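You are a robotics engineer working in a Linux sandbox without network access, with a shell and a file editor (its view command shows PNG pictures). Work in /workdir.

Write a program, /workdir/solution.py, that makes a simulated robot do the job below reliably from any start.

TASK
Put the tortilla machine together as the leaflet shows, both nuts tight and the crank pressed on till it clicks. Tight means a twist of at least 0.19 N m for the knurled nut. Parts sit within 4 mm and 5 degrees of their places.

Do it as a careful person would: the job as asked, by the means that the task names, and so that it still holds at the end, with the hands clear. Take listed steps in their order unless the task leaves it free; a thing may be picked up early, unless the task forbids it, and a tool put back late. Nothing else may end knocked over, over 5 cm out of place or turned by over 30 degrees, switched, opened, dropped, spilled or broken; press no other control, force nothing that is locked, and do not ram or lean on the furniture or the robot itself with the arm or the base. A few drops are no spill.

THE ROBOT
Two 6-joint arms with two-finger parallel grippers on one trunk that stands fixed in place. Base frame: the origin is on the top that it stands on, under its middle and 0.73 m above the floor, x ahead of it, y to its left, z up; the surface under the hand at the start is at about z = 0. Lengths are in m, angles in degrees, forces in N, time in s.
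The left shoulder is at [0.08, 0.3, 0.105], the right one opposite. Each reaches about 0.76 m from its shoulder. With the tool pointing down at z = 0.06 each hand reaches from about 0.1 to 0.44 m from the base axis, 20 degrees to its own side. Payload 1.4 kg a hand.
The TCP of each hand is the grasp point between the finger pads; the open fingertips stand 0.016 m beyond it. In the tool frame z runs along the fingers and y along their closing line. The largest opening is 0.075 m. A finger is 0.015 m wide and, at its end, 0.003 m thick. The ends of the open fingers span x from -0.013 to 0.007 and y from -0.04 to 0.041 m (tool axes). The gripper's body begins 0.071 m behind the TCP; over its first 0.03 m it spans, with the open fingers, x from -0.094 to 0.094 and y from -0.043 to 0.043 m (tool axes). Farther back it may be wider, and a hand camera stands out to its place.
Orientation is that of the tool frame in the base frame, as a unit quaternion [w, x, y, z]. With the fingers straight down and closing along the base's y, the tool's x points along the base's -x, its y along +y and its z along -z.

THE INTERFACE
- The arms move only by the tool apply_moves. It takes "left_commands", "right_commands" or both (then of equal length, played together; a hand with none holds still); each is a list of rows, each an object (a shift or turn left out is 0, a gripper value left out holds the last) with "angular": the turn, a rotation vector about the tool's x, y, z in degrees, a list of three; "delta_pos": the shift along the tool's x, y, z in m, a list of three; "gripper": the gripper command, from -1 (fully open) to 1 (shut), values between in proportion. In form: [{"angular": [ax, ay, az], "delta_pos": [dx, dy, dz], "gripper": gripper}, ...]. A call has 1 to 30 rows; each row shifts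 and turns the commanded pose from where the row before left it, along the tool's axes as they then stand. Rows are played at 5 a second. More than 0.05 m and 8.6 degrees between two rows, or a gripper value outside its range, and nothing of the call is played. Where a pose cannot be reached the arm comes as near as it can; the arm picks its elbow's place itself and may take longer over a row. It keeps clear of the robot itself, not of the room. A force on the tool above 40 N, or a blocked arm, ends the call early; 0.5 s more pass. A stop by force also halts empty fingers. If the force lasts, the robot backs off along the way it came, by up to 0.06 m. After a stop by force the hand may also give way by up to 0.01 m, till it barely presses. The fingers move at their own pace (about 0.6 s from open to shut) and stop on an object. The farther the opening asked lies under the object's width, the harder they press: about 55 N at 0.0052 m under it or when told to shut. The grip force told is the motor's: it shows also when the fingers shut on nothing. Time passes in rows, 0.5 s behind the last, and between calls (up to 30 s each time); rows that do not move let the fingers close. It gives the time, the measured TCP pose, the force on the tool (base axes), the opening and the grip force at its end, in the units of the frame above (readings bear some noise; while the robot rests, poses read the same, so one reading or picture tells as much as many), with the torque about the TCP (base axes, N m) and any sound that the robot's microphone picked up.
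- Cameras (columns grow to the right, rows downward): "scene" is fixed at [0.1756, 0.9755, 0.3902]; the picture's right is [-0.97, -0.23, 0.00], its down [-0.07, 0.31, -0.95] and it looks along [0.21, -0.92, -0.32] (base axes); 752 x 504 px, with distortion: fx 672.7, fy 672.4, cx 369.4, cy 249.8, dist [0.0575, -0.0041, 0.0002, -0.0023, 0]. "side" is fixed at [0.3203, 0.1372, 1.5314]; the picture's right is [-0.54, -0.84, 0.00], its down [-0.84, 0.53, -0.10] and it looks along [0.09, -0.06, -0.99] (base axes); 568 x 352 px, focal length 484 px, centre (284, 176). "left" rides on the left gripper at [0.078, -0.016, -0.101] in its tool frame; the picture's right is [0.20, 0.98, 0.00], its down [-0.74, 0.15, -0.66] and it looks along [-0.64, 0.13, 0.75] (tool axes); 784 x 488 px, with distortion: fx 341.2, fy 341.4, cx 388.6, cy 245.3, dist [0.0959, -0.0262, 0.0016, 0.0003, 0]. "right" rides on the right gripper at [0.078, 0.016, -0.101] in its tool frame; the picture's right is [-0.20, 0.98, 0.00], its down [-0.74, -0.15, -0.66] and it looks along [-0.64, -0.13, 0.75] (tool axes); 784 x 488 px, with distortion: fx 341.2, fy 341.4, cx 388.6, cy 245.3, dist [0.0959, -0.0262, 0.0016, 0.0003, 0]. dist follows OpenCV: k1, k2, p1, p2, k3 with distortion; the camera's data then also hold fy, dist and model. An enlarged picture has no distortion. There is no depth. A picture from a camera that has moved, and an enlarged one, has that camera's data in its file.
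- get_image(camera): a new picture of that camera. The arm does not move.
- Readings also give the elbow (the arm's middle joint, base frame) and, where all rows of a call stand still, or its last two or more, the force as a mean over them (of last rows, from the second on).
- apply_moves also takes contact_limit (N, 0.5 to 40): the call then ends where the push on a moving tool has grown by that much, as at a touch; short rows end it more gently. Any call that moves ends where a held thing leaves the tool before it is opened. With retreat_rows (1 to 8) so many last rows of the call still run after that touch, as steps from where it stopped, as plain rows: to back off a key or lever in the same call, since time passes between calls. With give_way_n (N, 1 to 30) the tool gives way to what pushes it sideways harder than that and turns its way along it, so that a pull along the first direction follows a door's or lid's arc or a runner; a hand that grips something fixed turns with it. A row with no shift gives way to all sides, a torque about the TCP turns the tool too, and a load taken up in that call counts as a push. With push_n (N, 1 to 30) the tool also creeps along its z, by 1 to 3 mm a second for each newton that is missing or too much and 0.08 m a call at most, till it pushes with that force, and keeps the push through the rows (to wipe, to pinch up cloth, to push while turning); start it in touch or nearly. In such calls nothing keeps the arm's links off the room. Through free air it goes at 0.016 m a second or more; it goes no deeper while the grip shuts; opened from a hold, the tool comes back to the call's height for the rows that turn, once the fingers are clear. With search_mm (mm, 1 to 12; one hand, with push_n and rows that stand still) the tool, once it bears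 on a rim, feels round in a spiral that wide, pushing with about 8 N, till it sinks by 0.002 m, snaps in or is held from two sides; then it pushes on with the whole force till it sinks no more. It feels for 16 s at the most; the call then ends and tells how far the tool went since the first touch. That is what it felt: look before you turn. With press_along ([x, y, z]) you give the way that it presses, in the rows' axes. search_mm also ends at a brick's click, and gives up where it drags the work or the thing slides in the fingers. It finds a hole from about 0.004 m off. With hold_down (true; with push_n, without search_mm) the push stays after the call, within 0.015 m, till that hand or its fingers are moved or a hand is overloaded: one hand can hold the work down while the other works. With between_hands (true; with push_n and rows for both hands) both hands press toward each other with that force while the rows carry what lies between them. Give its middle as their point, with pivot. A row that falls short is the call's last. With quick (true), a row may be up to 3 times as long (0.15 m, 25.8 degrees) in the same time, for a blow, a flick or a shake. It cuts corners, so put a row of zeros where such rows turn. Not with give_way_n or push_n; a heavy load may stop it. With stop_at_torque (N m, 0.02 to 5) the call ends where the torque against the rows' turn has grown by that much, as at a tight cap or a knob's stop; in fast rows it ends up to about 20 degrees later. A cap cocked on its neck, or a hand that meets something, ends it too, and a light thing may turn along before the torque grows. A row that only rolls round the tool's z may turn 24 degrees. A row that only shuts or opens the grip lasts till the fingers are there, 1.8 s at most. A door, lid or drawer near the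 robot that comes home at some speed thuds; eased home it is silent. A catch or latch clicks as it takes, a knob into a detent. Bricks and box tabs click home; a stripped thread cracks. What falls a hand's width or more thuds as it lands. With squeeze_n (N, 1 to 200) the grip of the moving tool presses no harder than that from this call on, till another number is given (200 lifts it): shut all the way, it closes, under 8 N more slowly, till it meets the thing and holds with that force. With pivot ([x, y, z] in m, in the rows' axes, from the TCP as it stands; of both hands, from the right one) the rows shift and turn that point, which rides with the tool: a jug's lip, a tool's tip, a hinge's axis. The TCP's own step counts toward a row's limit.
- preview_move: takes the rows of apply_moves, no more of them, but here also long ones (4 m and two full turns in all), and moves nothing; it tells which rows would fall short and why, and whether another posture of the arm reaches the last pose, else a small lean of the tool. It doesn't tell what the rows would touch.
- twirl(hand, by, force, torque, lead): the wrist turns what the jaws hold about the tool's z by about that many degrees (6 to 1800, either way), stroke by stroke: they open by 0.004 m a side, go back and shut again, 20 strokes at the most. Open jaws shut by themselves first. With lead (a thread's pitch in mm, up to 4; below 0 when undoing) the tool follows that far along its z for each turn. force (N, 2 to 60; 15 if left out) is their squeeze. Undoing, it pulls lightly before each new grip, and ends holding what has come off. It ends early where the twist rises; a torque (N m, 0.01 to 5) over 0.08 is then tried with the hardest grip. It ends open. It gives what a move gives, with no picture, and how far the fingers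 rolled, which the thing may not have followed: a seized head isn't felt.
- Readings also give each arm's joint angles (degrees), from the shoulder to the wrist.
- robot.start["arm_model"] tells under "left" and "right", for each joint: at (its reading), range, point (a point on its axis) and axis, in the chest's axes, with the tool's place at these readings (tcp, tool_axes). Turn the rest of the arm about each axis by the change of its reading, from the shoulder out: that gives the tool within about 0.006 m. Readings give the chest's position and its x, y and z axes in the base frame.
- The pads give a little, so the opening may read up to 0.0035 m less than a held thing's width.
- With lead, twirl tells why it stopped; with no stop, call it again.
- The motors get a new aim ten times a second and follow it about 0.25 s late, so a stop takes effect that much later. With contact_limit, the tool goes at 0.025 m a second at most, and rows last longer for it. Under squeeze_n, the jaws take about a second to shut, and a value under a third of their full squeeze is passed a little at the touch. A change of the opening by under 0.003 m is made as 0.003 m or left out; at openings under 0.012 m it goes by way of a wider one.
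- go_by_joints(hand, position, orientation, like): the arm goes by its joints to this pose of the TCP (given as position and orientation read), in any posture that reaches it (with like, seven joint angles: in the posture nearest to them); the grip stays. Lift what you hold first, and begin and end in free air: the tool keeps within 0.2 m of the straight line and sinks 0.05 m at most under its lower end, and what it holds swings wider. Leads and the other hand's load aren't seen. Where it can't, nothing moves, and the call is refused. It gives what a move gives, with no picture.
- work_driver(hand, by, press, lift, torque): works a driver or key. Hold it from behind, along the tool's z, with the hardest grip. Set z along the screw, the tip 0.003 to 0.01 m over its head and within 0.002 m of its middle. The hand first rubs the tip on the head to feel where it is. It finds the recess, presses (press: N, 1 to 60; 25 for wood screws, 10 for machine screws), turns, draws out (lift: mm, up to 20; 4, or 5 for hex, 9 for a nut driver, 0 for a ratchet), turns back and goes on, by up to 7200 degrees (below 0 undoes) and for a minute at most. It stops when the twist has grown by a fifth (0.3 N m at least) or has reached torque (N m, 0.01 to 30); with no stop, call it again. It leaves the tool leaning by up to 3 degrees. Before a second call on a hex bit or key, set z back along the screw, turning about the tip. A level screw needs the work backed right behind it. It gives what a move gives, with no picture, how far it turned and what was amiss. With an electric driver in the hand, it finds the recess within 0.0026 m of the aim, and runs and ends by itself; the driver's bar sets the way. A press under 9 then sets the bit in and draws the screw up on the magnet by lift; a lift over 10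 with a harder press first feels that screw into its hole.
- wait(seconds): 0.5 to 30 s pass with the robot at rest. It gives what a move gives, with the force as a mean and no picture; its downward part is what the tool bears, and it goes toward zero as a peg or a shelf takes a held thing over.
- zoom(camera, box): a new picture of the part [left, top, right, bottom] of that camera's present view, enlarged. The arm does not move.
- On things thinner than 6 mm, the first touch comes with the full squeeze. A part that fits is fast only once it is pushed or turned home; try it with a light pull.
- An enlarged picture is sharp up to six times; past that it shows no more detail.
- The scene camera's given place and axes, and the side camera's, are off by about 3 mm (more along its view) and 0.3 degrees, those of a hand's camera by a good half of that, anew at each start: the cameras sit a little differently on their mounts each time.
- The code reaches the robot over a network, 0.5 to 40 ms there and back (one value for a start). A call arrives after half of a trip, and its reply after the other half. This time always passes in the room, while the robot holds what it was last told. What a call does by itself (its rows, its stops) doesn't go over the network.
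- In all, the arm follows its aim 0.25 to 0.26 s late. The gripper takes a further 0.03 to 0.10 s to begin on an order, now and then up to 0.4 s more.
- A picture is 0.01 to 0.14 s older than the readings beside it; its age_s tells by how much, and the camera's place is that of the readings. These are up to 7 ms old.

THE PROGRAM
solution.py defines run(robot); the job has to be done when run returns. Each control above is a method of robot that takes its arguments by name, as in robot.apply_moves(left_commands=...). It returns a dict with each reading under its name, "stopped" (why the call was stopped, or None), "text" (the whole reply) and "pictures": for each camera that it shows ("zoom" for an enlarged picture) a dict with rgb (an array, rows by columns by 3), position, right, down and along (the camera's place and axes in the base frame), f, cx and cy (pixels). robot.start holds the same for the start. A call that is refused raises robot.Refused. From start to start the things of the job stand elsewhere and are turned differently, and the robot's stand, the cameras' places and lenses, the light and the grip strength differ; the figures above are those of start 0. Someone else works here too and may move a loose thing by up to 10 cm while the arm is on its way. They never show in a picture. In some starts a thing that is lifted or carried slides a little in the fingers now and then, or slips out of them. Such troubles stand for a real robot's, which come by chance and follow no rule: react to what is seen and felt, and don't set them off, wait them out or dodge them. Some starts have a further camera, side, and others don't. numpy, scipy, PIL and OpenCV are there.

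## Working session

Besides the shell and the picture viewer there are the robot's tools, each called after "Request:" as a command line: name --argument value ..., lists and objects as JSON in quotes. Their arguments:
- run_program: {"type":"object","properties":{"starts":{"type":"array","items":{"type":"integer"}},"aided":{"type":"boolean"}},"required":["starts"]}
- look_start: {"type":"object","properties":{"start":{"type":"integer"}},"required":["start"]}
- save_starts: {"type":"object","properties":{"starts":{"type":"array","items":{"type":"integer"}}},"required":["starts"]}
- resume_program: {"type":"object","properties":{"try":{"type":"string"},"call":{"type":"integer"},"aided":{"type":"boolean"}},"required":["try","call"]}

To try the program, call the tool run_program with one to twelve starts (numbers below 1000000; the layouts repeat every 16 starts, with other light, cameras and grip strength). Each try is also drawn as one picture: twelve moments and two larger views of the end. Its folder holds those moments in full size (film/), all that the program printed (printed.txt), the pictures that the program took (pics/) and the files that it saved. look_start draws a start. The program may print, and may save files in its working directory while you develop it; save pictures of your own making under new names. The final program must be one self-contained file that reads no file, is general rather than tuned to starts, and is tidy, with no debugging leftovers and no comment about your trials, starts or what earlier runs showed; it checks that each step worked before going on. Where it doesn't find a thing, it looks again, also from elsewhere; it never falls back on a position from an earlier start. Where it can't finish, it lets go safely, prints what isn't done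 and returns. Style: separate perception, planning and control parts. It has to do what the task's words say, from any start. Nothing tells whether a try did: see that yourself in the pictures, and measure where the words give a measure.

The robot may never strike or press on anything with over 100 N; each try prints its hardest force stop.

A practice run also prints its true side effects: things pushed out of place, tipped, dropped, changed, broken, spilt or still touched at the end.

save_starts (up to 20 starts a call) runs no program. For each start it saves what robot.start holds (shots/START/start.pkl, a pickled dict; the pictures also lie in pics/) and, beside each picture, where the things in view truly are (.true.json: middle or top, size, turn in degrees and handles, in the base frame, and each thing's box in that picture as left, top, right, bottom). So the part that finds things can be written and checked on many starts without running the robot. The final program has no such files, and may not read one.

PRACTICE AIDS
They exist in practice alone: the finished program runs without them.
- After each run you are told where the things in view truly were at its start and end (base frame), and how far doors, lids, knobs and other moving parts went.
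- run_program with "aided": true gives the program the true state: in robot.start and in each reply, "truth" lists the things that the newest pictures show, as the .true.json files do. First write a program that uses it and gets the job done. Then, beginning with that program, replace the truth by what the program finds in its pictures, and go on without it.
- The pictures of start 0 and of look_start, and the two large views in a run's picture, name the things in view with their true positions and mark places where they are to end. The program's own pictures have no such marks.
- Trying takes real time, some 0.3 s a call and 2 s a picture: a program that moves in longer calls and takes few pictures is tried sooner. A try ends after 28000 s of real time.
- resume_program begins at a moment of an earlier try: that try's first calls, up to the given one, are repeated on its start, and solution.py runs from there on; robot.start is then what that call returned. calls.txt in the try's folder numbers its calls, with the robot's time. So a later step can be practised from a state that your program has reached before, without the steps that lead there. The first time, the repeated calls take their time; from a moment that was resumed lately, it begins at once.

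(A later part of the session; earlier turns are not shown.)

```bash
cd /workdir && cat src/d_vision.py src/f_sight.py
```

```text
# =============================================================================
# Perception: matching a model to one picture
# =============================================================================

DICE = np.random.default_rng(0)

# Hue (degrees in Lab), its spread, and the range of saturation of each coloured tone.
TONES = {"red": (36, 9, 0.68, 2.0), "brown": (44, 12, 0.3, 0.62), "blue": (279, 18, 0.32, 2.0),
         "yellow": (87, 8, 0.6, 2.0), "brass": (78, 16, 0.5, 2.0), "wood": (72, 8, 0.27, 0.48)}


def ramp(values, start, end):
    return np.clip((values - start) / (end - start), 0, 1)


class View:
    """A picture without distortion, and what is read from it."""

    WAYS = 8

    def __init__(self, picture, cast=(1, 1, 1)):
        rgb = picture["rgb"]
        self.height, self.width = rgb.shape[:2]
        self.focus = np.array([picture["f"], picture.get("fy", picture["f"])])
        self.middle = np.array([picture["cx"], picture["cy"]]) - 0.5
        self.up = np.array([picture[axis][2] for axis in ("right", "down", "along")])
        lens = np.array([[self.focus[0], 0, self.middle[0]], [0, self.focus[1], self.middle[1]], [0, 0, 1]])
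        us, vs = cv2.initUndistortRectifyMap(lens, np.array(picture.get("dist", np.zeros(5)), float), None, lens,
                                             (self.width, self.height), cv2.CV_32FC1)
        self.valid = (us > 3) & (us < self.width - 4) & (vs > 3) & (vs < self.height - 4)
        self.valid[:3] = self.valid[-3:] = self.valid[:, :3] = self.valid[:, -3:] = False
        self.rgb = cv2.remap(rgb, us, vs, cv2.INTER_CUBIC, borderMode=cv2.BORDER_REPLICATE)
        balanced = self.rgb.astype(np.float32) / np.float32(255 * np.asarray(cast))
        self.lab = cv2.GaussianBlur(cv2.cvtColor(balanced.clip(0, 1), cv2.COLOR_RGB2Lab), (0, 0), 0.7)

    def pixels(self, points):
        return points[..., :2] / np.maximum(points[..., 2:], 1e-3) * self.focus + self.middle

    def cells(self, points):
        """Row and column of points in the camera's axes; points outside fall on the border."""
        uv = self.pixels(points) + 0.5
        return (np.clip(uv[..., 1], 0, self.height - 1).astype(np.intp),
                np.clip(uv[..., 0], 0, self.width - 1).astype(np.intp))

    def tones(self, names, cells=...):
        """How well each pixel, or each of those given, fits each tone, from 0 to 1."""
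        light, a, b = np.moveaxis(cv2.GaussianBlur(self.lab, (0, 0), 0.8)[cells], -1, 0)
        saturation, hue = np.sqrt(a * a + b * b) / (light + 16), np.degrees(np.arctan2(b, a))

        def fit(name):
            if name in TONES:
                middle, width, low, high = TONES[name]
                return (ramp(180 - np.abs(np.abs(hue - middle) - 180), 2 * width, width)
                        * ramp(saturation, low - 0.1, low) * ramp(saturation, high + 0.1, high))
            if name == "black":
                return ramp(light, 40, 28)
            grey = ramp(saturation, 0.33, 0.22) * ramp(-a / (light + 16), 0.1, 0.05)
            return grey * ramp(light, *{"white": (20, 34), "steel": (12, 22)}[name])

        return np.array([fit(name) for name in names], np.float32).reshape(len(names), *light.shape)

    def slope(self, cells):
        return np.hypot(*(cv2.Sobel(self.lab[..., 0], cv2.CV_32F, *order, scale=1 / 8)[cells]
                          for order in ((1, 0), (0, 1))))

    def edge_map(self, reach):
        """For each way an edge can run, whether one runs that way within reach pixels."""
        dx, dy = (cv2.Sobel(self.lab, cv2.CV_32F, *order, scale=1 / 8) for order in ((1, 0), (0, 1)))
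        xx, yy, xy = (cv2.GaussianBlur(m @ np.ones(3, np.float32), (0, 0), 1.2) for m in (dx * dx, dy * dy, dx * dy))
        power = np.hypot(xx - yy, 2 * xy)
        way = np.arctan2(2 * xy, xx - yy) + np.pi
        layers = np.zeros((self.WAYS, self.height, self.width), np.float32)
        for k in range(self.WAYS):
            layer = power / (power + 3) * ramp(np.cos(way - 2 * np.pi * k / self.WAYS), 0.55, 0.9)
            layer = cv2.dilate(layer, np.ones((reach | 1, reach | 1), np.uint8))
            layers[k] = cv2.GaussianBlur(layer, (0, 0), reach / 3)
        return layers - 0.7 * layers.mean(axis=0)

    def free_of(self, covers):
        """The pixels that none of the shapes, given with their poses before the camera, covers."""
        mask = np.zeros((self.height, self.width), np.uint8)
        for shape, place in covers:
            for solid in shape.solids:
                corners = carry(place, solid.corners)
                if corners[:, 2].max() > 0.01:
                    corners[:, 2] = np.maximum(corners[:, 2], 0.005)
                    cv2.fillConvexPoly(mask, cv2.convexHull(np.round(self.pixels(corners)).astype(np.int32)), 1)
        return self.valid & (cv2.dilate(mask, np.ones((5, 5), np.uint8)) == 0)


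def facing_edges(shape, eye):
    rays = eye - shape.points
    first, second = np.sum(rays * shape.normal1, axis=1) > 0, np.sum(rays * shape.normal2, axis=1) > 0
    return np.flatnonzero(np.where(shape.sharp, first | second, first ^ second))


def facing_spots(shape, eye, up=EZ):
    """Spots of a known tone that face the eye; polished steel shows its tone only where it faces up."""
    facing = np.sum(unit(eye - shape.spots) * shape.spot_normals, axis=1) > 0.2
    mirror = (shape.spot_tones == "steel") & (shape.spot_normals @ up < 0.5)
    return np.flatnonzero(facing & ~mirror & (shape.spot_tones != ""))


def in_sight(view, shape, place, points, covers):
    """Which of the shape's points the picture shows."""
    seen = carry(place, points)
    shown = (seen[:, 2] > 0.02) & view.valid[view.cells(seen)]
    shown[shown] = ~shape.hides(inverse(place)[:3, 3], points[shown])
    for other, where, grow in covers:
        back = inverse(where)
        shown[shown] = ~other.hides(back[:3, 3], carry(back, seen[shown]), grow)
    return shown


class Edges:
    """The model's visible edges at one pose, and the picture's contrast across each."""

    def __init__(self, view, shape, place, covers, reach):
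        chosen = facing_edges(shape, inverse(place)[:3, 3])
        seen = carry(place, shape.points[chosen])
        onward = shape.length[chosen, None] * shape.along[chosen] @ place[:3, :3].T
        step = view.pixels(seen + onward) - view.pixels(seen)
        size = np.minimum(np.linalg.norm(step, axis=1), 12)
        keep = np.diff(np.floor(np.r_[0, np.cumsum(size)] / 3)) > 0
        keep[keep] = in_sight(view, shape, place, shape.points[chosen[keep]], covers)
        chosen, seen, along = chosen[keep], seen[keep], unit(step[keep])
        self.reach, self.size, self.pixels = reach, np.maximum(size[keep], 3), view.pixels(seen)
        across = np.c_[-along[:, 1], along[:, 0]]
        rate = np.c_[across, -np.sum(across * seen[:, :2], axis=1) / seen[:, 2]] * view.focus[0] / seen[:, 2:]
        rate = rate @ place[:3, :3]
        self.rates = np.c_[rate, np.cross(shape.points[chosen], rate)]
        if len(chosen):
            line = self.pixels[:, None] + np.arange(-reach - 1, reach + 2)[None, :, None] * across[:, None]
            strips = [cv2.remap(view.lab, (line + aside * along[:, None]).astype(np.float32), None, cv2.INTER_LINEAR,
                                borderMode=cv2.BORDER_REPLICATE) for aside in (-1.5, 0, 1.5)]
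            profile = sum(strips) / 3
            contrast = np.linalg.norm(profile[:, 2:] - profile[:, :-2], axis=2) / 2
            lengthwise = np.linalg.norm(strips[2] - strips[0], axis=2)[:, 1:-1] / 3
            self.contrast = contrast * ramp(lengthwise / (contrast + 0.5), 0.6, 0.25)
            before, here, after = contrast[:, :-2], contrast[:, 1:-1], contrast[:, 2:]
            peak = (here > before) & (here >= after) & (here > 0.8)
            self.offsets = (np.arange(1 - reach, reach)
                            + peak * 0.5 * (before - after) / np.minimum(before - 2 * here + after, -1e-6))
            self.strength = peak * np.minimum(self.contrast[:, 1:-1] / 3, 1.5) ** 1.5

    def best_twist(self, start, cov):
        """Tries twists at random, ever nearer to the best, for the one that lies on most contrast."""
        some = np.arange(0, len(self.rates), max(1, len(self.rates) // 250))
        merit = np.minimum(self.contrast[some] / 3, 1)
        merit -= merit.mean(axis=1, keepdims=True)
        best = start
        for k in range(6):
            soft = cv2.GaussianBlur(merit, (0, 1), max(0.7, self.reach / 10 * 0.7 ** k), sigmaY=0.01)
            soft[:, [0, -1]] = 0
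            twists = best + DICE.normal(size=(1200, 6)) @ np.linalg.cholesky(cov + 1e-14 * np.eye(6)).T
            twists[0] = best
            cells = np.clip(twists @ self.rates[some].T + self.reach + 0.5, 0, 2 * self.reach).astype(np.intp)
            order = np.argsort(-soft[np.arange(len(some)), cells].mean(axis=1))[:40]
            best, cov = twists[order[0]], 0.8 * np.cov(twists[order].T) + 0.05 * cov
        return best

    def pair(self, twist, blur, aside=0.0):
        """The offset of the picture's edge that goes with each sample, and the trust in it."""
        pull = self.strength * np.exp(-0.5 * ((self.offsets - (self.rates @ twist + aside)[:, None]) / blur) ** 2)
        total = pull.sum(axis=1)
        nearest = self.offsets[np.arange(len(pull)), pull.argmax(axis=1)]
        offsets = nearest if blur < 1.6 else (pull * self.offsets).sum(axis=1) / (total + 1e-9)
        return offsets, total / (total + 0.15)


class Match:
    """A fitted pose before the camera, what the edges tell about it, and how well they fit."""

    def __init__(self, place, knowledge=np.zeros((6, 6))):
        self.place, self.knowledge, self.pull = place, knowledge, np.zeros(6)
        self.support = self.tint = self.clutter = self.length = self.reach = 0.0
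        self.taken = False

    @property
    def merit(self):
        return self.support * ramp(self.tint, -0.1, 0.75) * ramp(self.clutter, 1.5, 0.1) * ramp(self.length, 10, 50)

    @property
    def evidence(self):
        """The length of edge (pixels) that fits better than it would by chance."""
        return (self.merit - 0.4) * self.length

    def credible(self, least):
        """The wider the search was, the better a match has to be."""
        return self.merit > least + 0.13 * ramp(self.reach, 8, 30)


def match(view, shape, guess, cov, covers=(), known=False):
    """Fits the shape's edges to the picture, from a guess and its covariance.

    A known thing may lie in the dark, or be paled by gloss where its edges leave no doubt.
    """
    prior, place, reach = np.linalg.inv(cov), guess, None
    edges = Edges(view, shape, place, covers, 2)
    if len(edges.size) < 8:
        return Match(guess)
    widest = int(np.clip(2.8 * np.sqrt(np.mean(np.sum(edges.rates @ cov * edges.rates, axis=1))), 6, 56))
    for reach in sorted({widest, max(widest // 2, 5), max(widest // 4, 5), 4}, reverse=True) + [4]:
        edges = Edges(view, shape, place, covers, reach)
        if len(edges.size) < 8:
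            return Match(guess)
        rates, moved, twist = edges.rates, to_twist(inverse(guess) @ place), np.zeros(6)
        if reach > 7:
            twist = edges.best_twist(twist, np.linalg.inv(prior + rates.T @ rates / len(rates) / (reach / 3.5) ** 2))
        for blur in np.geomspace(max(reach / 7, 1.3), max(reach / 12, 0.8), 5):
            offsets, trust = edges.pair(twist, blur)
            weights = trust * edges.size / 8 / blur ** 2
            knowledge = rates.T @ (rates * weights[:, None])
            twist = np.linalg.solve(knowledge + prior, rates.T @ (weights * offsets) - prior @ moved)
        place = place @ from_twist(twist)
    found = Match(place)
    found.knowledge, found.pull = knowledge, rates.T @ (weights * (offsets - rates @ twist))
    found.support = np.average(edges.pair(twist, 0.7)[1], weights=edges.size)
    found.length, found.reach = edges.size.sum(), widest
    up = view.up @ place[:3, :3]
    spots = facing_spots(shape, inverse(place)[:3, 3], up)
    spots = spots[in_sight(view, shape, place, shape.spots[spots], covers)]
    cells = rows, columns = view.cells(carry(place, shape.spots[spots]))
    names, which = np.unique(shape.spot_tones[spots], return_inverse=True)
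    fits = np.maximum(view.tones(names, cells)[which, np.arange(len(spots))],
                      known * 0.65 * ramp(view.lab[cells][:, 0], 28, 12))
    telling = np.where(shape.spot_tones[spots] == "black", 20.0, 1.0)
    found.tint = max(np.average(fits, weights=telling) if len(fits) > 3 else 0.6,
                     known * 0.6 * ramp(found.support, 0.58, 0.74) * ramp(found.length, 150, 350))
    inner = np.linalg.norm(np.c_[columns, rows][:, None] - edges.pixels, axis=2).min(axis=1, initial=99) > 3.5
    inner &= (shape.spot_tones[spots] != "steel") | (np.abs(shape.spot_normals[spots]).max(axis=1) > 0.999)
    found.clutter = np.sum(ramp(view.slope(cells)[inner], 2, 4)) / (inner.sum() + 3)
    return found


@functools.lru_cache(maxsize=None)
def sketch(shape, bearing, rise, edge_count=56, spot_count=16, up=(0, 0, 1)):
    """A few edge samples and spots that show when the shape is seen from that direction."""
    bearing, rise = np.radians([bearing, rise])
    eye = shape.centre + 0.3 * np.array([np.cos(bearing) * np.cos(rise), np.sin(bearing) * np.cos(rise), np.sin(rise)])
    edges, spots = facing_edges(shape, eye), facing_spots(shape, eye, up)
    edges, spots = edges[~shape.hides(eye, shape.points[edges])], spots[~shape.hides(eye, shape.spots[spots])]
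    if not len(spots):
        spots = np.flatnonzero(shape.spot_tones != "")
    lengths = np.cumsum(shape.length[edges])
    return (edges[np.searchsorted(lengths, (np.arange(edge_count) + 0.5) / edge_count * lengths[-1])],
            spots[np.arange(spot_count) * len(spots) // spot_count])


def scan(view, camera, kind, rest, area, free, count=3):
    """The likeliest places on the table for a part lying that way, by its tones and edges."""
    shape, back = kind.shape, inverse(camera)
    step = float(np.clip(shape.radius / 13, 2.5 * MM, 10 * MM))
    grid = np.stack(np.meshgrid(*(np.arange(*ends, step) for ends in area), [4 * MM]), axis=-1).reshape(-1, 3)
    names, counts = np.unique(shape.spot_tones[shape.spot_tones != ""], return_counts=True)
    tones = np.where(free, view.tones(names), np.nan)
    tone_of = np.searchsorted(names, shape.spot_tones).clip(0, len(names) - 1)
    middles = carry(back, grid + carry(rest, shape.centre))
    near = max(3, int(0.8 * shape.radius * view.focus[0] / 0.3)) | 1
    hint = cv2.blur(np.nan_to_num(tones[counts.argmax()]), (near, near))[view.cells(middles)]
    inside = np.all(np.abs(view.pixels(middles) - view.middle) < view.middle + near / 2, axis=1)
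    grid = grid[inside & (hint > 0.04) & (middles[:, 2] > 0.04) & (np.linalg.norm(middles, axis=1) < 0.52)]
    if not len(grid):
        return []
    edges = np.where(free, view.edge_map(max(3, int(1.3 * step * view.focus[0] / 0.3))), np.nan)
< truncated lines 268-390 >
...  world, camera = self.world, self.world.cameras[hand]
        covers = self.hands_before(hand) + self.things_before(camera.pose, thing)
        doubt = world.doubt(camera, thing) + 4 * thing.kind.floor
        cov = np.linalg.inv(np.linalg.inv(doubt) + np.linalg.inv(self.WINDOW))
        lever = adjoint(inverse(world.between(loose or thing, thing)[0]))
        covs = [cov] if slack is None else [cov + share * lever @ slack @ lever.T for share in (0.15, 1)]
        return max((match(view, thing.kind.shape, world.between(camera, thing)[0], cov, covers, True) for cov in covs),
                   key=lambda found: found.evidence)

    def track(self, hand, view, thing, slack=None, loose=None):
        """Takes in where a picture shows a thing, if that is credible; the slack is used only where it pays."""
        world, camera = self.world, self.world.cameras[hand]
        found, least = self.fit(hand, view, thing), self.FAIR if thing.held else self.GOOD

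        def likely(candidate):
            return candidate.credible(least) and world.surprise(camera, thing, candidate) < 5

        if slack is not None and found.length > 60:
            wide = self.fit(hand, view, thing, slack, loose)
            if wide.credible(least) and (wide.evidence > found.evidence + 25 or not likely(found)):
                found = wide
                if world.surprise(camera, thing, found) > 2.5:
                    world.loosen(loose or thing, slack)
        if likely(found):
            world.learn(camera, thing, found)
            found.taken = True
            thing.doubtful &= found.merit < 0.6
        return found

    def anchor(self, hand, view, members):
        """Places a hand by that member of the machine which its picture shows best; returns it, or None."""
        tool = self.world.tools[hand]
        for slack, least in ((None, 0.6), (6 * Tool.REST, 0.5)):
            fits = [(self.fit(hand, view, thing, slack, tool), thing) for thing in members]
            evidence, thing = max(((found.evidence * (found.merit > least), thing) for found, thing in fits),
                                  key=first, default=(0, None))
            if evidence > 60 and self.track(hand, view, thing, slack, tool).taken:
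                return thing
        return None

    def track_all(self, hand, view, sought=None, slack=None):
        """Tracks the things in view, the machine first; returns the match of the one sought."""
        back, near = inverse(self.world.cameras[hand].pose), []
        for thing in sorted(self.world.things, key=lambda thing: -thing.kind.shape.radius):
            middle = carry(back @ thing.pose, thing.kind.shape.centre)
            if thing is not sought and (thing.kind is FRAME or middle[2] > 0
                                        and np.linalg.norm(middle) < (0.5 if sought is None else 0.3)):
                near.append(thing)
        members = [thing for thing in near if FRAME in (thing.kind, thing.parent and thing.parent.kind)]
        anchor = self.anchor(hand, view, members)
        self.saw_machine, found = anchor is not None, sought and self.track(hand, view, sought, slack)
        for thing in near:
            if thing is not anchor:
                self.track(hand, view, thing)
        return found

    def register(self, shots):
        """Places the cameras of earlier pictures by the things known so far."""
        world = self.world
        now = {hand: forward(hand, tool.q) for hand, tool in world.tools.items()}
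        for shot in nearest_first(shots, carry(world.all(FRAME)[0].pose, FRAME.shape.centre)):
            world.follow(shot.hand, shot.read)
            self.track_all(shot.hand, shot.view)
            shot.camera, shot.doubt = world.cameras[shot.hand].pose, world.doubt(None, world.cameras[shot.hand])
        for hand, read in now.items():
            world.follow(hand, read)

    def discover(self, shots, kind, rests, area=TABLE, proof=PROOF):
        """Searches pictures for one more thing of a kind, and believes it if they agree on it."""
        guesses = []
        for shot in shots:
            shot.covers = shot.hands + self.things_before(shot.camera)
            free = shot.view.free_of([cover[:2] for cover in shot.covers])
            guesses += [guess for rest in rests for guess in scan(shot.view, shot.camera, kind, rest, area, free)]
        guesses = [(score, place) for score, place in guesses if not self.taken(kind, place)]
        votes = [score + sum(s ** 3 for s, other in guesses if alike(kind, place, other, 1.6))
                 for score, place in guesses]
        chosen = []
        for k in np.argsort(votes)[::-1]:
            if len(chosen) < 3 + len(rests) and not any(alike(kind, guesses[k][1], other) for other in chosen):
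                chosen.append(guesses[k][1])
        if not chosen:
            return None
        evidence, place, cov = self.refine(shots, kind, chosen)
        if evidence < proof or self.taken(kind, place):
            return None
        if kind is FRAME:
            return self.world.add(kind, upright(place, 0), spread(30, 30, 0.1, 0.05, 0.05, 10))
        thing = self.add(kind, place, 2 * cov + in_level_axes(place, spread(2.5, 2.5, 1, 0.2, 0.2, 1)))
        thing.doubtful = evidence < self.PLAIN
        return thing

    def refine(self, shots, kind, guesses):
        """The best of the guesses, also turned about, laid flat or back in its stand, as verify gives it."""
        def judge(guess, tilt, bonus=1.0):
            evidence, place, cov = verify(shots, kind, guess, tilt)
            height = self.hover(kind, place)
            weight = bonus - 0.5 * ramp(abs(height), 2.5 * MM, 6 * MM) - 0.4 * ramp(height, -6 * MM, -12 * MM)
            return evidence * weight, place, cov

        free = 0.3 if kind is FRAME or kind in STORED.values() else max(5, np.degrees(3.5 * MM / kind.shape.radius))
        grounded = [shift(z=-self.hover(kind, guess)) @ guess for guess in guesses
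                    if self.hover(kind, guess) and free > 1]
        best = max([judge(guess, free) for guess in guesses] + [judge(guess, 0.7) for guess in grounded], key=first)
        if len(kind.same) == 1:
            reverse = best[1] @ (at(z=20) @ turn(x=180) if kind is NUT else turn(*180 * best[1][2, :3]))
            best = max(best, judge(reverse, free), key=first)
        if free > 1 and abs(best[1][2, 2]) > 0.7:
            spot = shift(*carry(best[1], kind.shape.centre)[:2]) @ turn(z=heading(best[1]))
            flats = [at(z=level) @ spot @ rest for level in (0, BOARD_TOP)
                     for rest in kind.rests if abs(rest[2, 2]) > 0.999]
            best = max(best, *(judge(flat, 0.7, 1.1) for flat in flats), key=first)
        if self.stand(kind) is not None:
            best = max(best, verify(shots, kind, self.stand(kind).pose, 0.7), key=first)
        return best

    def hover(self, kind, place):
        """How high a part at that place would be above the boards and the table, once the boards are known."""
        corners, boards = carry(place, kind.shape.corners), self.world.all(BOARD)
        over = [np.all(np.abs(carry(inverse(board.pose), corners)) < BOARD.shape.half_size + EZ, axis=1)
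                for board in boards]
        return np.min(corners[:, 2] - BOARD_TOP * MM * np.any(over, axis=0)) if len(boards) == 2 else 0.0

    def add(self, kind, place, cov):
        """A new thing, as uncertain as the frame and by that much more."""
        frame = self.world.all(FRAME)[0]
        thing = self.world.add(kind, inverse(frame.pose) @ place, cov, frame)
        self.world.attach(thing, None)
        return thing

    def discover_boards(self, shots):
        """Finds the boards in a plan of the table that shows where the pictures saw wood."""
        step, (xs, ys) = 2.5 * MM, TABLE
        grid = np.stack(np.meshgrid(np.arange(*xs, step), np.arange(*ys, step), [BOARD_TOP * MM]), axis=-1)[:, :, 0]
        votes = []
        for shot in shots:
            shot.covers = shot.hands + self.things_before(shot.camera)
            seen = carry(inverse(shot.camera), grid)
            cells = shot.view.cells(seen)
            shown = shot.view.free_of([cover[:2] for cover in shot.covers])[cells] & (seen[..., 2] > 0.05)
            votes.append(shown * (2 * shot.view.tones(["wood"], cells)[0] - 1) / np.sum(seen ** 2, axis=-1))
        plan = np.tanh(np.sum(votes, axis=0) / 10).astype(np.float32)
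        half = int(BOARD.shape.radius / step) + 1
        outline = BOARD.shape.corners[[0, 2, 6, 4]]
        masks = [cv2.fillConvexPoly(np.zeros((2 * half + 1,) * 2, np.float32),
                                    np.round(carry(turn(z=yaw), outline)[:, :2] / step + half).astype(np.int32), 1)
                 for yaw in range(0, 180, 3)]
        scores = np.array([cv2.filter2D(plan, -1, mask / mask.sum(), borderType=cv2.BORDER_CONSTANT) for mask in masks])
        for _ in range(5):
            k, row, column = np.unravel_index(scores.argmax(), scores.shape)
            place = shift(*grid[row, column, :2]) @ turn(z=3 * k)
            evidence = verify(shots, BOARD, place, 0.3)[0]
            if evidence > self.PROOF:
                self.add(BOARD, place, spread(2.5, 2.5, 0.1, 0.05, 0.05, 1.5))
            if len(self.world.all(BOARD)) == 2:
                break
            scores[:, np.linalg.norm(grid - grid[row, column], axis=-1) < (0.25 if evidence > self.PROOF else 0.1)] = -1

    def discover_rack(self, shots):
        """Finds the towel rack on the wall behind the table by its rods and dark knobs, in pictures that look level."""
        self.register(shots)
        grid = np.stack(np.meshgrid(*(np.arange(*ends, 0.007) for ends in WALL)), axis=-1).reshape(-1, 3)
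        knobs = np.array([solid.corners.mean(axis=0) for solid in RACK.shape.solids if solid.tone == "black"])
        samples, scores = np.tile(sketch(RACK.shape, 160, 15, 90)[0], (len(grid), 1)), 0.0
        for shot in shots:
            view, back = shot.view, inverse(shot.camera)
            free, shifts = view.free_of([cover[:2] for cover in shot.hands]), grid @ back[:3, :3].T
            dark = cv2.blur(cv2.dilate(view.tones(["black"])[0], np.ones((5, 5))), (7, 7))
            rods = edge_fit(view, np.where(free, view.edge_map(9), np.nan), RACK.shape, back, samples, shifts)
            ends = seen_mean(np.where(free, dark, np.nan)[view.cells(carry(back, knobs) + shifts[:, None])])
            scores += rods * (1 + ends)
        evidence, place, _ = max((verify(shots, RACK, pose(grid[k]), 0.3) for k in np.argsort(-scores)[:4]), key=first)
        if scores.max() > 0.65 * len(shots) and evidence > -0.1:
            self.world.rack = upright(place, 0)

    def discover_stored(self, shots, kind):
        """Finds a part that stands in its holder, and notes the holder too."""
        thing = self.discover(shots, STORED[kind], STORED[kind].rests)
        if thing is not None:
            thing.kind = kind
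            thing.place = upright(thing.place, thing.place[2, 3])
            self.stands[kind] = self.world.add(STANDS[kind], np.eye(4), World.FLOOR, thing)
        return thing

    def stand(self, kind):
        """The cradle or holder in which that kind of part was found, or None."""
        return self.stands[kind] if self.stands.get(kind) in self.world.things else None

    def missing(self):
        return [kind for kind, count in WANTED.items() for _ in range(count - len(self.world.all(kind)))]

    def discover_missing(self, shots, area=TABLE, proof=PROOF):
        """Searches the pictures for all that is not yet known, the plainest things first."""
        for kind in self.missing():
            if kind is not FRAME and not self.world.all(FRAME):
                return
            thing = self.discover_stored(shots, kind) if kind in STANDS and self.stand(kind) is None else None
            for rests in [kind.rests] if self.world.all(BOARD) else (kind.rests[:1], kind.rests[1:]):
                if thing is None and rests:
                    thing = self.discover(shots, kind, rests, area, proof)
            if thing is not None and kind in (FRAME, HOPPER) and area is TABLE:
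                self.register(shots)
        if not self.world.all(BOARD):
            self.discover_boards(shots)
        self.register(shots)

    def forget(self, thing):
        """Gives up a thing; one that was never plain to see may have been a mirage."""
        if thing.doubtful:
            self.mirages.append((thing.kind, thing.pose))
        if not thing.doubtful or thing.kind not in self.last_seen:
            self.last_seen[thing.kind] = thing.pose[:3, 3]
        self.world.forget(thing)

    def taken(self, kind, place):
        """Whether a known thing, or a mirage, already fills that place."""
        middle = carry(place, kind.shape.centre)
        return (any(np.linalg.norm(carry(thing.pose, thing.kind.shape.centre) - middle)
                    < 0.35 * min(kind.shape.radius, thing.kind.shape.radius) + 4 * MM
                    for thing in self.world.things if thing.kind in WANTED)
                or any(seeming is kind and alike(kind, place, where) for seeming, where in self.mirages))


class Shot:
    """A picture kept for searching, with the camera's place and the hands that block it."""

    def __init__(self, sight, hand, view):
        world = sight.world
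        self.hand, self.view, self.read = hand, view, forward(hand, world.tools[hand].q)
        self.camera, self.doubt = world.cameras[hand].pose, world.doubt(None, world.cameras[hand])
        self.hands = self.covers = sight.hands_before(hand)


def nearest_first(shots, point):
    """The pictures in the order of how near and how central they show a point."""
    offsets = [carry(inverse(shot.camera), point) for shot in shots]
    return [shots[k] for k in np.argsort([np.linalg.norm(offset) + np.hypot(*offset[:2]) for offset in offsets])]


def verify(shots, kind, place, tilt):
    """Refines a guess picture by picture; returns the evidence for it, its pose and covariance."""
    cov, evidence = in_level_axes(place, spread(7, 7, 1 if tilt < 1 else 5, tilt, tilt, max(tilt, 7))), 0.0
    for shot in nearest_first(shots, carry(place, kind.shape.centre))[:7]:
        back = inverse(shot.camera)
        lever = adjoint(inverse(place) @ shot.camera)
        blur = lever @ shot.doubt @ lever.T + World.FLOOR
        found = match(shot.view, kind.shape, back @ place, cov + blur, shot.covers)
        whole = 7 * kind.shape.radius * shot.view.focus[0] / 0.3
        evidence += (found.merit - 0.45) * ramp(found.length, 0.1 * whole, 0.7 * whole)
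        if found.merit > 0.4:
            soften = np.linalg.inv(np.eye(6) + found.knowledge @ blur)
            pull = soften @ (found.knowledge @ to_twist(inverse(back @ place) @ found.place) + found.pull)
            cov = np.linalg.inv(np.linalg.inv(cov) + soften @ found.knowledge)
            place = place @ from_twist(cov @ pull)
    return evidence, place, (cov + cov.T) / 2
```

```bash
cd /workdir && cp sol_built_040.py /tmp/keep040.py && sed -n 262,312p src/d_vision.py && sed -n 1,82p src/f_sight.py
```

```text
    hint = cv2.blur(np.nan_to_num(tones[counts.argmax()]), (near, near))[view.cells(middles)]
    inside = np.all(np.abs(view.pixels(middles) - view.middle) < view.middle + near / 2, axis=1)
    grid = grid[inside & (hint > 0.04) & (middles[:, 2] > 0.04) & (np.linalg.norm(middles, axis=1) < 0.52)]
    if not len(grid):
        return []
    edges = np.where(free, view.edge_map(max(3, int(1.3 * step * view.focus[0] / 0.3))), np.nan)
    round_one = kind.axis is not None and abs(rest[2, kind.axis]) > 0.99
    sweep = 360 / len(kind.same) if abs(rest[2, 2]) > 0.99 else 360
    found = []
    for yaw in [0] if round_one else np.linspace(0, sweep, int(np.radians(sweep) * shape.radius / step / 1.7), False):
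        way = turn(z=yaw) @ rest
        rays = unit((camera[:3, 3] - grid - carry(way, shape.centre)) @ way[:3, :3])
        codes = (np.round(np.degrees(np.arctan2(rays[:, 1], rays[:, 0])) / 15) * 100
                 + np.round(np.degrees(np.arcsin(rays[:, 2])) / 15) + 50).astype(int)
        codes, which = np.unique(codes, return_inverse=True)
        sketches = [sketch(shape, code // 100 * 15, (code % 100 - 50) * 15, up=tuple(rest[2, :3])) for code in codes]
        origins, before = (grid @ back[:3, :3].T).astype(np.float32), back @ way
        spots = np.array([s[1] for s in sketches])[which]
        tint = seen_mean(tones[(tone_of[spots], *view.cells(carry(before, shape.spots)[spots] + origins[:, None]))])
        good = np.flatnonzero(tint > 0.4)
        samples = np.array([s[0] for s in sketches])[which[good]]
        scores = edge_fit(view, edges, shape, before, samples, origins[good]) * ramp(tint[good], 0.1, 0.8)
        found += [(scores[k], pose(grid[good[k]]) @ way) for k in np.argsort(-scores)[:60]]
    best = []
    for score, place in sorted(found, key=lambda entry: -entry[0]):
        if score > 0.12 and len(best) < count and not any(alike(kind, place, other) for _, other in best):
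            best.append((score, place))
    return best


def edge_fit(view, edges, shape, place, samples, shifts):
    """For each shift of the shape before the camera, how well its edge samples lie on the picture's edges."""
    seen = carry(place, shape.points)[samples] + shifts[:, None]
    along = (shape.along @ place[:3, :3].T)[samples]
    run = along[..., :2] - seen[..., :2] * along[..., 2:] / seen[..., 2:]
    ways = np.round(np.arctan2(run[..., 1], run[..., 0]) / np.pi * View.WAYS).astype(np.intp) % View.WAYS
    return seen_mean(edges[(ways, *view.cells(seen))])


def seen_mean(values):
    """The mean of each row over the samples in sight; rows that are largely hidden count less."""
    shown = np.isfinite(values).sum(axis=1)
    return np.nansum(values, axis=1) / np.maximum(shown, 0.6 * values.shape[1])


def alike(kind, a, b, leeway=1.0):
    apart = np.linalg.norm(carry(a, kind.shape.centre) - carry(b, kind.shape.centre))
    return (apart < leeway * (0.2 * kind.shape.radius + 5 * MM)
            and gap(nearest_twin(kind, a, b), b)[1] < 20 * leeway)


# =============================================================================
# Perception: finding things and keeping track of them
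# =============================================================================

TABLE = ((0.08, 0.66), (-0.72, 0.72))
WALL = ((0.74, 0.9), (-0.7, 0.1), (-0.007, 0.01))
WANTED = {FRAME: 1, SLIDE: 1, BLUE: 1, HOPPER: 1, GUARD: 1, WHITE: 1, LID: 1, BAR: 2, NUT: 2, CRANK: 1}


@functools.lru_cache(maxsize=None)
def gripper_at(millimetres):
    return gripper_shape(millimetres * MM)


def in_level_axes(place, cov):
    """A covariance given in the base's axes, about the pose's origin, in the pose's own axes."""
    back = adjoint(pose(rotation=place[:3, :3].T))
    return back @ cov @ back.T


def first(entry):
    return entry[0]


def upright(place, height):
    return shift(*place[:2, 3], height) @ turn(z=heading(place))


def nearest_twin(kind, place, like):
    """Of the poses that look the same, the one nearest to another."""
    if kind.axis is not None:
        swing = np.cross(like[:3, kind.axis], place[:3, kind.axis])
        angle = np.arctan2(np.linalg.norm(swing), like[:3, kind.axis] @ place[:3, kind.axis])
        return pose(place[:3, 3], turn(*np.degrees(angle) * unit(swing))[:3, :3] @ like[:3, :3])
    return min((place @ same for same in kind.same), key=lambda twin: gap(twin, like)[1])


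class Sight:
    """Reads pictures into the world."""

    FAIR, GOOD, SURE, PROOF, PLAIN = 0.3, 0.4, 0.5, 0.12, 0.45
    WINDOW = spread(8, 8, 8, 4, 4, 4)

    def __init__(self, world, start):
        self.world, self.casts, self.stands, self.saw_machine = world, {hand: [] for hand in HANDS}, {}, False
        self.mirages, self.last_seen = [], {}
        for hand in HANDS:
            self.calibrate(hand, start["pictures"][hand])

    def view(self, hand, picture):
        return View(picture, np.median(self.casts[hand], axis=0) if self.casts[hand] else (1, 1, 1))

    def calibrate(self, hand, picture):
        """The empty fingers show how the camera sits on the hand, and its colour cast."""
        world, view = self.world, View(picture)
        tool, camera = world.tools[hand], world.cameras[hand]
        fingers = gripper_shape(tool.opening)
        found = match(view, fingers, world.between(camera, tool)[0], world.doubt(camera, tool) + World.FLOOR)
        if found.merit > self.SURE and world.surprise(camera, tool, found) < 5:
            world.learn(camera, tool, found)
        place = world.between(camera, tool)[0]
        spots = fingers.spots[facing_spots(fingers, inverse(place)[:3, 3])]
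        colours = view.rgb[view.cells(carry(place, spots[in_sight(view, fingers, place, spots, ())]))] + 1.0
        self.casts[hand].append(np.median(colours / colours.mean(axis=1, keepdims=True), axis=0))

    def hands_before(self, hand):
        back = inverse(self.world.cameras[hand].pose)
        margins = {hand: 0.7, other_hand(hand): 3 if self.world.load(other_hand(hand)) else 8}
        return [(gripper_at(round(tool.opening / MM)), back @ tool.pose, margins[name] * MM)
                for name, tool in self.world.tools.items()]

    def things_before(self, camera, but=None):
        return [(thing.kind.shape, inverse(camera) @ thing.pose, 0.3 * MM) for thing in self.world.things
                if thing is not but and thing.kind is not BOARD]

    def fit(self, hand, view, thing, slack=None, loose=None):
        """Matches a thing where it is expected; with slack, the thing or the loose body may have shifted that much."""
        world, camera = self.world, self.world.cameras[hand]
        covers = self.hands_before(hand) + self.things_before(camera.pose, thing)
        doubt = world.doubt(camera, thing) + 4 * thing.kind.floor
```

```bash
cd /workdir && sed -n 1,380p src/i_job.py
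```

```text
# =============================================================================
# Control: handling single parts
# =============================================================================

class Lost(Trouble):
    """A part is not where it was believed to be."""

    def __init__(self, thing, symptom="is not where it was"):
        super().__init__(f"the {thing.kind.name} {symptom}")
        self.thing = thing


class Jammed(Trouble):
    """A part does not go into its seat."""


class Worker:
    """Looks for parts, takes them and sets them into seats."""

    PARK = np.array([-30, -8, 92, 83, 90, 0.0])
    OUTLOOKS = np.array([[50, -19, 110, 85, 90, 0], [60, -8, 92, 83, 90, 0], [38, 6, 83, 84, 90, 0],
                         [20, -8, 92, 83, 90, 0], [5, 5, 84, 84, 90, 0], [-28, 6, 83, 84, 90, 0],
                         [-25, -19, 110, 85, 90, 0], [-25, -8, 92, 83, 90, 0]], float)
    ASIDE = np.array([9, 0, 0, 0, 8, 25.0])
    LEVEL = {"left": np.array([50, -30, 85, 68, 90, 0.0]), "right": np.array([12, -30, 85, 68, 90, 0.0])}
    MOVED, NUDGED = spread(7, 7, 2, 1, 1, 7), spread(2.5, 2.5, 0.1, 0.05, 0.05, 1)
    SLID, UNSURE = spread(5, 0.5, 5, 2, 8, 2), spread(3, 3, 5, 3, 3, 3)

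    def __init__(self, robot):
        self.world = World(robot.start)
        self.sight = Sight(self.world, robot.start)
        self.hands = Hands(robot, self.world)
        self.shunned, self.grasp, self.setbacks = set(), None, 0

    @property
    def frame(self):
        return self.world.all(FRAME)[0]

    # --- moving and looking ---

    def move(self, hand, q, opening=None):
        """Brings a hand to joint angles by a free way; one that is hemmed in draws back first."""
        space = Space(self.world, hand, self.world.load(hand))
        widest = max(opening or 0, self.world.tools[hand].opening)
        try:
            path = space.path(self.hands.wish[hand], q, widest)
        except Trouble:
            if space.room(self.hands.wish[hand], widest) > AMPLE / 2:
                raise
            self.withdraw(hand)
            path = space.path(self.hands.wish[hand], q, widest)
        self.hands.travel(hand, path, opening)

    def park(self, hand):
        """Takes a hand aside, unless it holds something."""
        if stride(self.hands.wish[hand], self.PARK) > 40 * MM and self.world.load(hand) is None:
            self.move(hand, self.PARK)

    def go(self, hand, q, opening=None):
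        """Parks the other hand and moves this one."""
        self.park(other_hand(hand))
        self.move(hand, q, opening)

    def look(self, hand, thing=None, slack=None):
        """Takes a picture; tells whether it shows the thing where it is believed to be, or within the slack."""
        view = self.sight.view(hand, self.hands.picture(hand))
        found = self.sight.track_all(hand, view, thing, slack)
        return found is not None and found.taken

    def spot(self, hand, thing, slack):
        """Looks at a thing near a hand, if need be from the other side; tells whether it was seen."""
        if self.look(hand, thing, slack):
            return True
        other = other_hand(hand)
        before = self.hands.wish[other]
        seen = self.post_lookout(other, thing) and self.look(other, thing, slack)
        self.move(other, before)
        return seen

    def confirm(self, hand, thing, slack):
        if not self.spot(hand, thing, slack):
            raise Lost(thing)

    def look_again(self, thing):
        """Looks at a thing from above on either side; tells whether it was seen."""
        self.world.loosen(thing, self.UNSURE)
        seen = False
        for hand in HANDS:
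            self.park(other_hand(hand))
            seen |= self.post_lookout(hand, thing) and self.look(hand, thing)
        return seen

    def shot(self, hand, q):
        self.go(hand, q, 0.0)
        picture = self.hands.picture(hand)
        self.sight.calibrate(hand, picture)
        view = self.sight.view(hand, picture)
        self.sight.track_all(hand, view)
        return Shot(self.sight, hand, view)

    def survey(self):
        """Looks over the whole table and finds the frame and the parts."""
        for hand, tool in self.world.tools.items():
            self.hands.travel(hand, [np.r_[tool.q[0], -2, 88, 82, 90, 0], self.PARK], 0.0)
        shots = [[self.shot(hand, q) for q in (self.LEVEL[hand], *self.OUTLOOKS)] for hand in HANDS]
        self.sight.discover_missing([shot for series in shots for shot in series[1:]])
        if not self.world.all(FRAME):
            self.sight.discover_missing([self.shot(hand, q + self.ASIDE) for hand in HANDS for q in self.OUTLOOKS])
        if not self.world.all(FRAME):
            raise Trouble("the frame is not to be seen")
        self.sight.discover_rack([series[0] for series in shots])
        if self.world.rack is None:
            self.sight.discover_rack([self.shot(hand, self.LEVEL[hand] - [18, 4, 0, 0, 0, 0]) for hand in HANDS])
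        if self.sight.missing():
            self.sweep([])

    def search(self, near):
        """Looks for what is missing, first about a point and then all over the table."""
        views, shots = viewpoints(self.world, near), []
        for count, reach, proof in ((3, 0.16, Sight.PLAIN), (4, 0.3, 1.3 * Sight.PLAIN)):
            tour = sorted(itertools.islice(views, count), key=lambda view: (view[0], view[1][0]))
            shots += [self.shot(*view) for view in tour]
            area = [np.clip([middle - reach, middle + reach], *ends) for middle, ends in zip(near, TABLE)]
            self.sight.discover_missing(shots, area, proof)
            if not self.sight.missing():
                return
        self.sweep(shots[::3], 5)

    def sweep(self, shots, count=8):
        """Looks over the whole table for what is missing, from new places."""
        for hand in HANDS:
            postures = DICE.permutation(self.OUTLOOKS + DICE.uniform(-1, 1, self.OUTLOOKS.shape) * self.ASIDE)[:count]
            shots += [self.shot(hand, q) for q in sorted(postures, key=first)
                      if Space(self.world, hand, alone=True).room(q, 0.0) > 10 * MM]
        self.sight.discover_missing(shots)

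    # --- taking ---

    def approach(self, thing, seat, grips=None, choose=choose_grasp):
        """Brings a hand near a thing and makes sure where it lies; returns the grasp."""
        for _ in range(4):
            grasp = choose(self.world, thing, seat, grips, self.shunned)
            if grasp is None:
                return None
            tool, planned = self.world.tools[grasp.hand], self.world.between(self.frame, thing)[0]
            self.go(grasp.hand, tool.joints_at(grasp.poses(tool, thing)[2]), grasp.opening)
            if not self.is_near(grasp.hand, thing):
                raise Lost(thing)
            length, angle = gap(planned, self.world.between(self.frame, thing)[0])
            if length < 4 * MM and angle < 6:
                break
        self.hands.glide(grasp.hand, grasp.poses(tool, thing)[1])
        if not self.is_near(grasp.hand, thing):
            self.hands.glide(grasp.hand, grasp.poses(tool, thing)[2])
            raise Lost(thing)
        return grasp

    def is_near(self, hand, thing):
        """Looks at a thing before a hand; one that is held, or is plain from afar time and again, may show poorly."""
        seen = self.look(hand, thing, self.MOVED / (10 if thing.held else 1))
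        return seen or thing.held or self.setbacks > 3 and not thing.doubtful

    def take(self, thing, grasp):
        """Grips a thing from near by and lifts it, or takes it from the other hand."""
        world, hands, hand = self.world, self.hands, grasp.hand
        tool = world.tools[hand]
        hands.settle(hand, grasp.poses(tool, thing)[1], MM, 1)
        hands.glide(hand, grasp.poses(tool, thing)[0], 4 * MM)
        if gap(tool.pose, grasp.poses(tool, thing)[0])[0] > 7 * MM:
            self.withdraw(hand)
            raise Lost(thing, "is in the fingers' way")
        hands.settle(hand, grasp.poses(tool, thing)[0], MM, 1)
        if self.sight.stand(thing.kind) is not None:
            world.attach(self.sight.stand(thing.kind), None)
        lifted = grasp.poses(tool, thing)[3]
        opening = hands.set_fingers(hand, 0.0)
        if not grasp.held_at(opening) or opening > grasp.grip.width + 2 * MM:
            self.let_go(hand, thing, grasp.grip)
            raise Lost(thing)
        off = to_twist(inverse(tool.pose) @ thing.pose @ grasp.grip.place) * [1, 0, 1, 0, 1, 0]
        given, self.grasp = thing.held and self.grasp, grasp
        world.reset(thing, from_twist(off) @ inverse(grasp.grip.place),
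                    grasp.in_part_axes(spread(0.8, 0.3, 0.8, 1.2, 1.2, 1.2)), tool)
        world.loosen(tool, Tool.REST)
        hands.bear(hand, carry(thing.place, thing.kind.shape.centre), -thing.kind.weight * EZ)
        for other in world.things:
            if other.parent is None and other is not self.frame and gap(other.pose, tool.pose)[0] < 0.3:
                world.loosen(other, in_level_axes(other.pose, self.NUDGED))
        if given:
            self.let_go(given.hand, thing, given.grip)
            self.park(given.hand)
        hands.glide(hand, lifted, 5 * MM)
        self.check_hold(thing, grasp)

    def check_hold(self, thing, grasp):
        """Looks how the thing now sits in the fingers."""
        self.world.loosen(thing, grasp.in_part_axes(spread(0.3, 0.05, 0.3, 0.2, 0.4, 0.2)))
        if not grasp.held_at(self.world.tools[grasp.hand].opening):
            raise Lost(thing)
        self.spot(grasp.hand, thing, grasp.in_part_axes(self.SLID))

    # --- setting down ---

    def goal(self, thing, seat, grasp, height):
        """The tool's pose at which the thing held is that far from its seat."""
        return seat.pose(self.frame, grasp.variant, height) @ inverse(thing.place)

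    def post_lookout(self, hand, thing):
        """Brings the idle hand to where its camera sees a thing from the other side; tells whether it could."""
        q = choose_lookout(self.world, hand, thing)
        if q is not None:
            self.move(hand, q, 0.0)
        return q is not None

    def line_up(self, thing, seat, grasp, watched):
        """Brings the thing held before its seat, looking and correcting until it is in line."""
        for _ in range(3):
            self.hands.settle(grasp.hand, self.goal(thing, seat, grasp, seat.stops[-1]), 0.8 * MM, 2)
            self.check_hold(thing, grasp)
            if watched:
                self.world.loosen(self.world.tools[grasp.hand], Tool.REST / 2)
                self.look(other_hand(grasp.hand), thing)
            wanted = seat.pose(self.frame, grasp.variant, seat.stops[-1])
            aside = np.linalg.norm(np.cross((thing.pose - wanted)[:3, 3], self.frame.pose[:3, :3] @ seat.way_out))
            if mismatch(thing.kind, thing.pose, wanted) < seat.play and aside < seat.aim:
                break

    def lower(self, thing, seat, grasp, start, end):
        """Moves the thing held toward its seat; returns the height at which it came to rest."""
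        tool, way = self.world.tools[grasp.hand], self.frame.pose[:3, :3] @ seat.way_out
        count = max(1, int(np.ceil((start - end) / (5 * MM))))
        for height in np.linspace(start, end, count + 1)[1:]:
            goal = self.goal(thing, seat, grasp, height)
            self.hands.glide(grasp.hand, goal, 2.5 * MM, pressing=True)
            lag = (tool.pose[:3, 3] - goal[:3, 3]) @ way
            if lag > 2.8 * MM:
                break
        return height + lag

    def wiggle(self, thing, seat, grasp, height):
        """Presses lightly and circles until the thing sinks; tells whether it did."""
        tool, way = self.world.tools[grasp.hand], self.frame.pose[:3, :3] @ unit(seat.way_out)
        first_axis = unit(np.cross(way, [1, 0.3, 0.2]))
        pressed = self.goal(thing, seat, grasp, height - 4 * MM)
        sunk = self.goal(thing, seat, grasp, max(height - 2 * MM, grasp.release + 0.5 * MM))
        for radius in np.array([1.5, 2.7, 4, 5.5]) * MM:
            turns = [turn(*angle * way)[:3, :3] for angle in range(0, 361, 36)]
            ring = [pose(radius * axes @ first_axis) @ pressed for axes in turns]
            self.hands.play(grasp.hand, tool.joints_at(np.array(ring + [pressed])), pressing=True)
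            if (tool.pose - sunk)[:3, 3] @ way < 0:
                return True
        return False

    def insert(self, thing, seat, grasp):
        """Brings the thing held from before its seat into it."""
        watched = not self.sight.saw_machine and self.post_lookout(other_hand(grasp.hand), thing)
        for _ in range(4):
            self.line_up(thing, seat, grasp, watched)
            height = self.lower(thing, seat, grasp, seat.stops[-1], grasp.release - MM)
            for _ in range(3):
                if height < grasp.release + seat.short or not self.wiggle(thing, seat, grasp, height):
                    break
                height = self.lower(thing, seat, grasp, height - 2 * MM, grasp.release - MM)
            self.hands.relax(grasp.hand)
            self.check_hold(thing, grasp)
            leeway = 1.75 * seat.play if height < grasp.release + seat.short else 1.2 * seat.short
            if mismatch(thing.kind, thing.pose, seat.pose(self.frame, grasp.variant, grasp.release)) < leeway:
                return
            self.hands.glide(grasp.hand, self.goal(thing, seat, grasp, seat.stops[-1]), 4 * MM)
            watched = watched or self.post_lookout(other_hand(grasp.hand), thing)
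        raise Jammed(f"the {seat.name} does not go in")

    def press(self, thing, seat, grasp):
        """Presses the thing held into its seat, ever harder, until it clicks."""
        hands, hand, clicks = self.hands, grasp.hand, self.hands.clicks
        way = self.frame.pose[:3, :3] @ seat.way_out
        q = self.world.tools[hand].joints_at(self.goal(thing, seat, grasp, -2 * MM))

        def press_with(force):
            hands.bear(hand, thing.place[:3, 3], force * way - thing.kind.weight * EZ)
            hands.play(hand, [q] * 2, pressing=True, lead=False)

        with contextlib.suppress(Trouble):
            for hardest in range(2, 30, 2):
                press_with(hardest)
                if hands.clicks > clicks:
                    break
            for force in range(hardest - 6, 0, -6):
                press_with(force)
        hands.bear(hand, carry(thing.place, thing.kind.shape.centre), -thing.kind.weight * EZ)
        hands.relax(hand)
        if hands.clicks == clicks:
            raise Trouble(f"the {seat.name} does not click")

    def nudge(self, thing, seat, grasp):
        """Slides the thing held sideways in its seat until it abuts."""
        beyond = pose(self.frame.pose[:3, :3] @ seat.nudge) @ self.goal(thing, seat, grasp, grasp.release)
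        self.hands.glide(grasp.hand, beyond, 1.5 * MM, pressing=True)
        self.hands.relax(grasp.hand)

    def let_go(self, hand, thing, grip):
        """Opens the fingers as far as there is room, and draws the hand back."""
        tool, space = self.world.tools[hand], Space(self.world, hand, without=[thing])
        openings = [grip.width + spare * MM for spare in (11, 8, 6)]
        opening = next((wide for wide in openings if space.room(tool.q, wide) > 1.5 * MM), grip.width + 4 * MM)
        self.hands.bear(hand)
        self.hands.play(hand, [self.hands.wish[hand]] * 4, opening, pressing=True)
        self.world.loosen(tool, Tool.REST)
        self.withdraw(hand)

    def withdraw(self, hand):
        tool = self.world.tools[hand]
        back = np.array([tool.pose @ shift(z=-step * MM) for step in (6, 12, 18, 25, 32)])
        self.hands.play(hand, tool.joints_at(leaned(tool, back, tool.pose[:3, 3], 12)))

    def bring(self, thing, seat):
        """Takes a thing and leaves it in a seat; tells whether there was a way to do so."""
        grasp = self.approach(thing, seat)
        if grasp is not None:
            self.take(thing, grasp)
            self.leave(thing, seat, grasp)
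        return grasp is not None

    def hand_over(self, thing, seat):
        """Lifts a thing that lies awkwardly for the other hand to take and bring; tells whether there was a way."""
        grasp = self.approach(thing, seat, lifting_grips_of(thing.kind), choose_relay)
        if grasp is None:
            return False
        self.take(thing, grasp)
        self.move(grasp.hand, self.world.tools[grasp.hand].joints_at(grasp.meeting @ inverse(thing.place)))
        self.check_hold(thing, grasp)
        return self.bring(thing, seat)

    def leave(self, thing, seat, grasp):
        """Leaves the thing held in a seat, where it drops the last bit or, on a shaft, swings down."""
        self.go(grasp.hand, self.world.tools[grasp.hand].joints_at(self.goal(thing, seat, grasp, seat.stops[0])))
        self.check_hold(thing, grasp)
        self.hands.settle(grasp.hand, self.goal(thing, seat, grasp, seat.stops[0]), 1.5 * MM, 1)
        try:
            self.insert(thing, seat, grasp)
            if seat.snaps:
                self.press(thing, seat, grasp)
            if seat.nudge.any():
                self.nudge(thing, seat, grasp)
        except Trouble:
            self.hands.glide(grasp.hand, self.goal(thing, seat, grasp, seat.stops[0]), 4 * MM)
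            raise
        self.world.attach(thing, self.frame)
        self.world.loosen(thing, spread(1, 1, 1, 1.5, 1.5, 1.5))
        self.let_go(grasp.hand, thing, grasp.grip)
        if seat.snaps:
            thing.place = pose(thing.place[:3, 3]) @ turn(y=90)
            self.look(grasp.hand, thing, spread(1, 2, 1, 1, 15, 1))
        else:
            thing.place = shift(z=(seat.place @ grasp.variant - thing.place)[2, 3]) @ thing.place
            self.confirm(grasp.hand, thing, spread(2, 2, 3, 3, 3, 3))


class Strokes:
    """Turns a nut on its stud, down (sense 1) or up (-1), along the widest arc that a hand has room for."""

    PITCH, SNUG, TIGHT = 1.0 * MM, 0.27, 0.32

    def __init__(self, hands, nut, sense):
        self.hand, self.grip, arc = choose_stroke(hands.world, nut)
        if len(arc) < 6:
            raise Trouble("there is no room to turn the nut")
        self.hands, self.nut, self.sense, self.arc = hands, nut, sense, arc[::2 * sense]
        self.tool, self.opening = hands.world.tools[self.hand], self.grip.width + 7 * MM

    def poses(self, angles, rise=0.0):
        middle = upright(self.nut.pose, self.nut.pose[2, 3] + rise)
        return np.array([middle @ turn(z=angle) @ self.grip.place for angle in angles])

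    def above(self, share=0.0):
        """Joint angles from which the hand goes down onto the nut, that share of the way along the arc."""
        start = self.poses([self.arc[int(share * (len(self.arc) - 1))]])
        return self.tool.joints_at(leaned(self.tool, start @ shift(z=-22 * MM), start[0, :3, 3], 12)[0])
```

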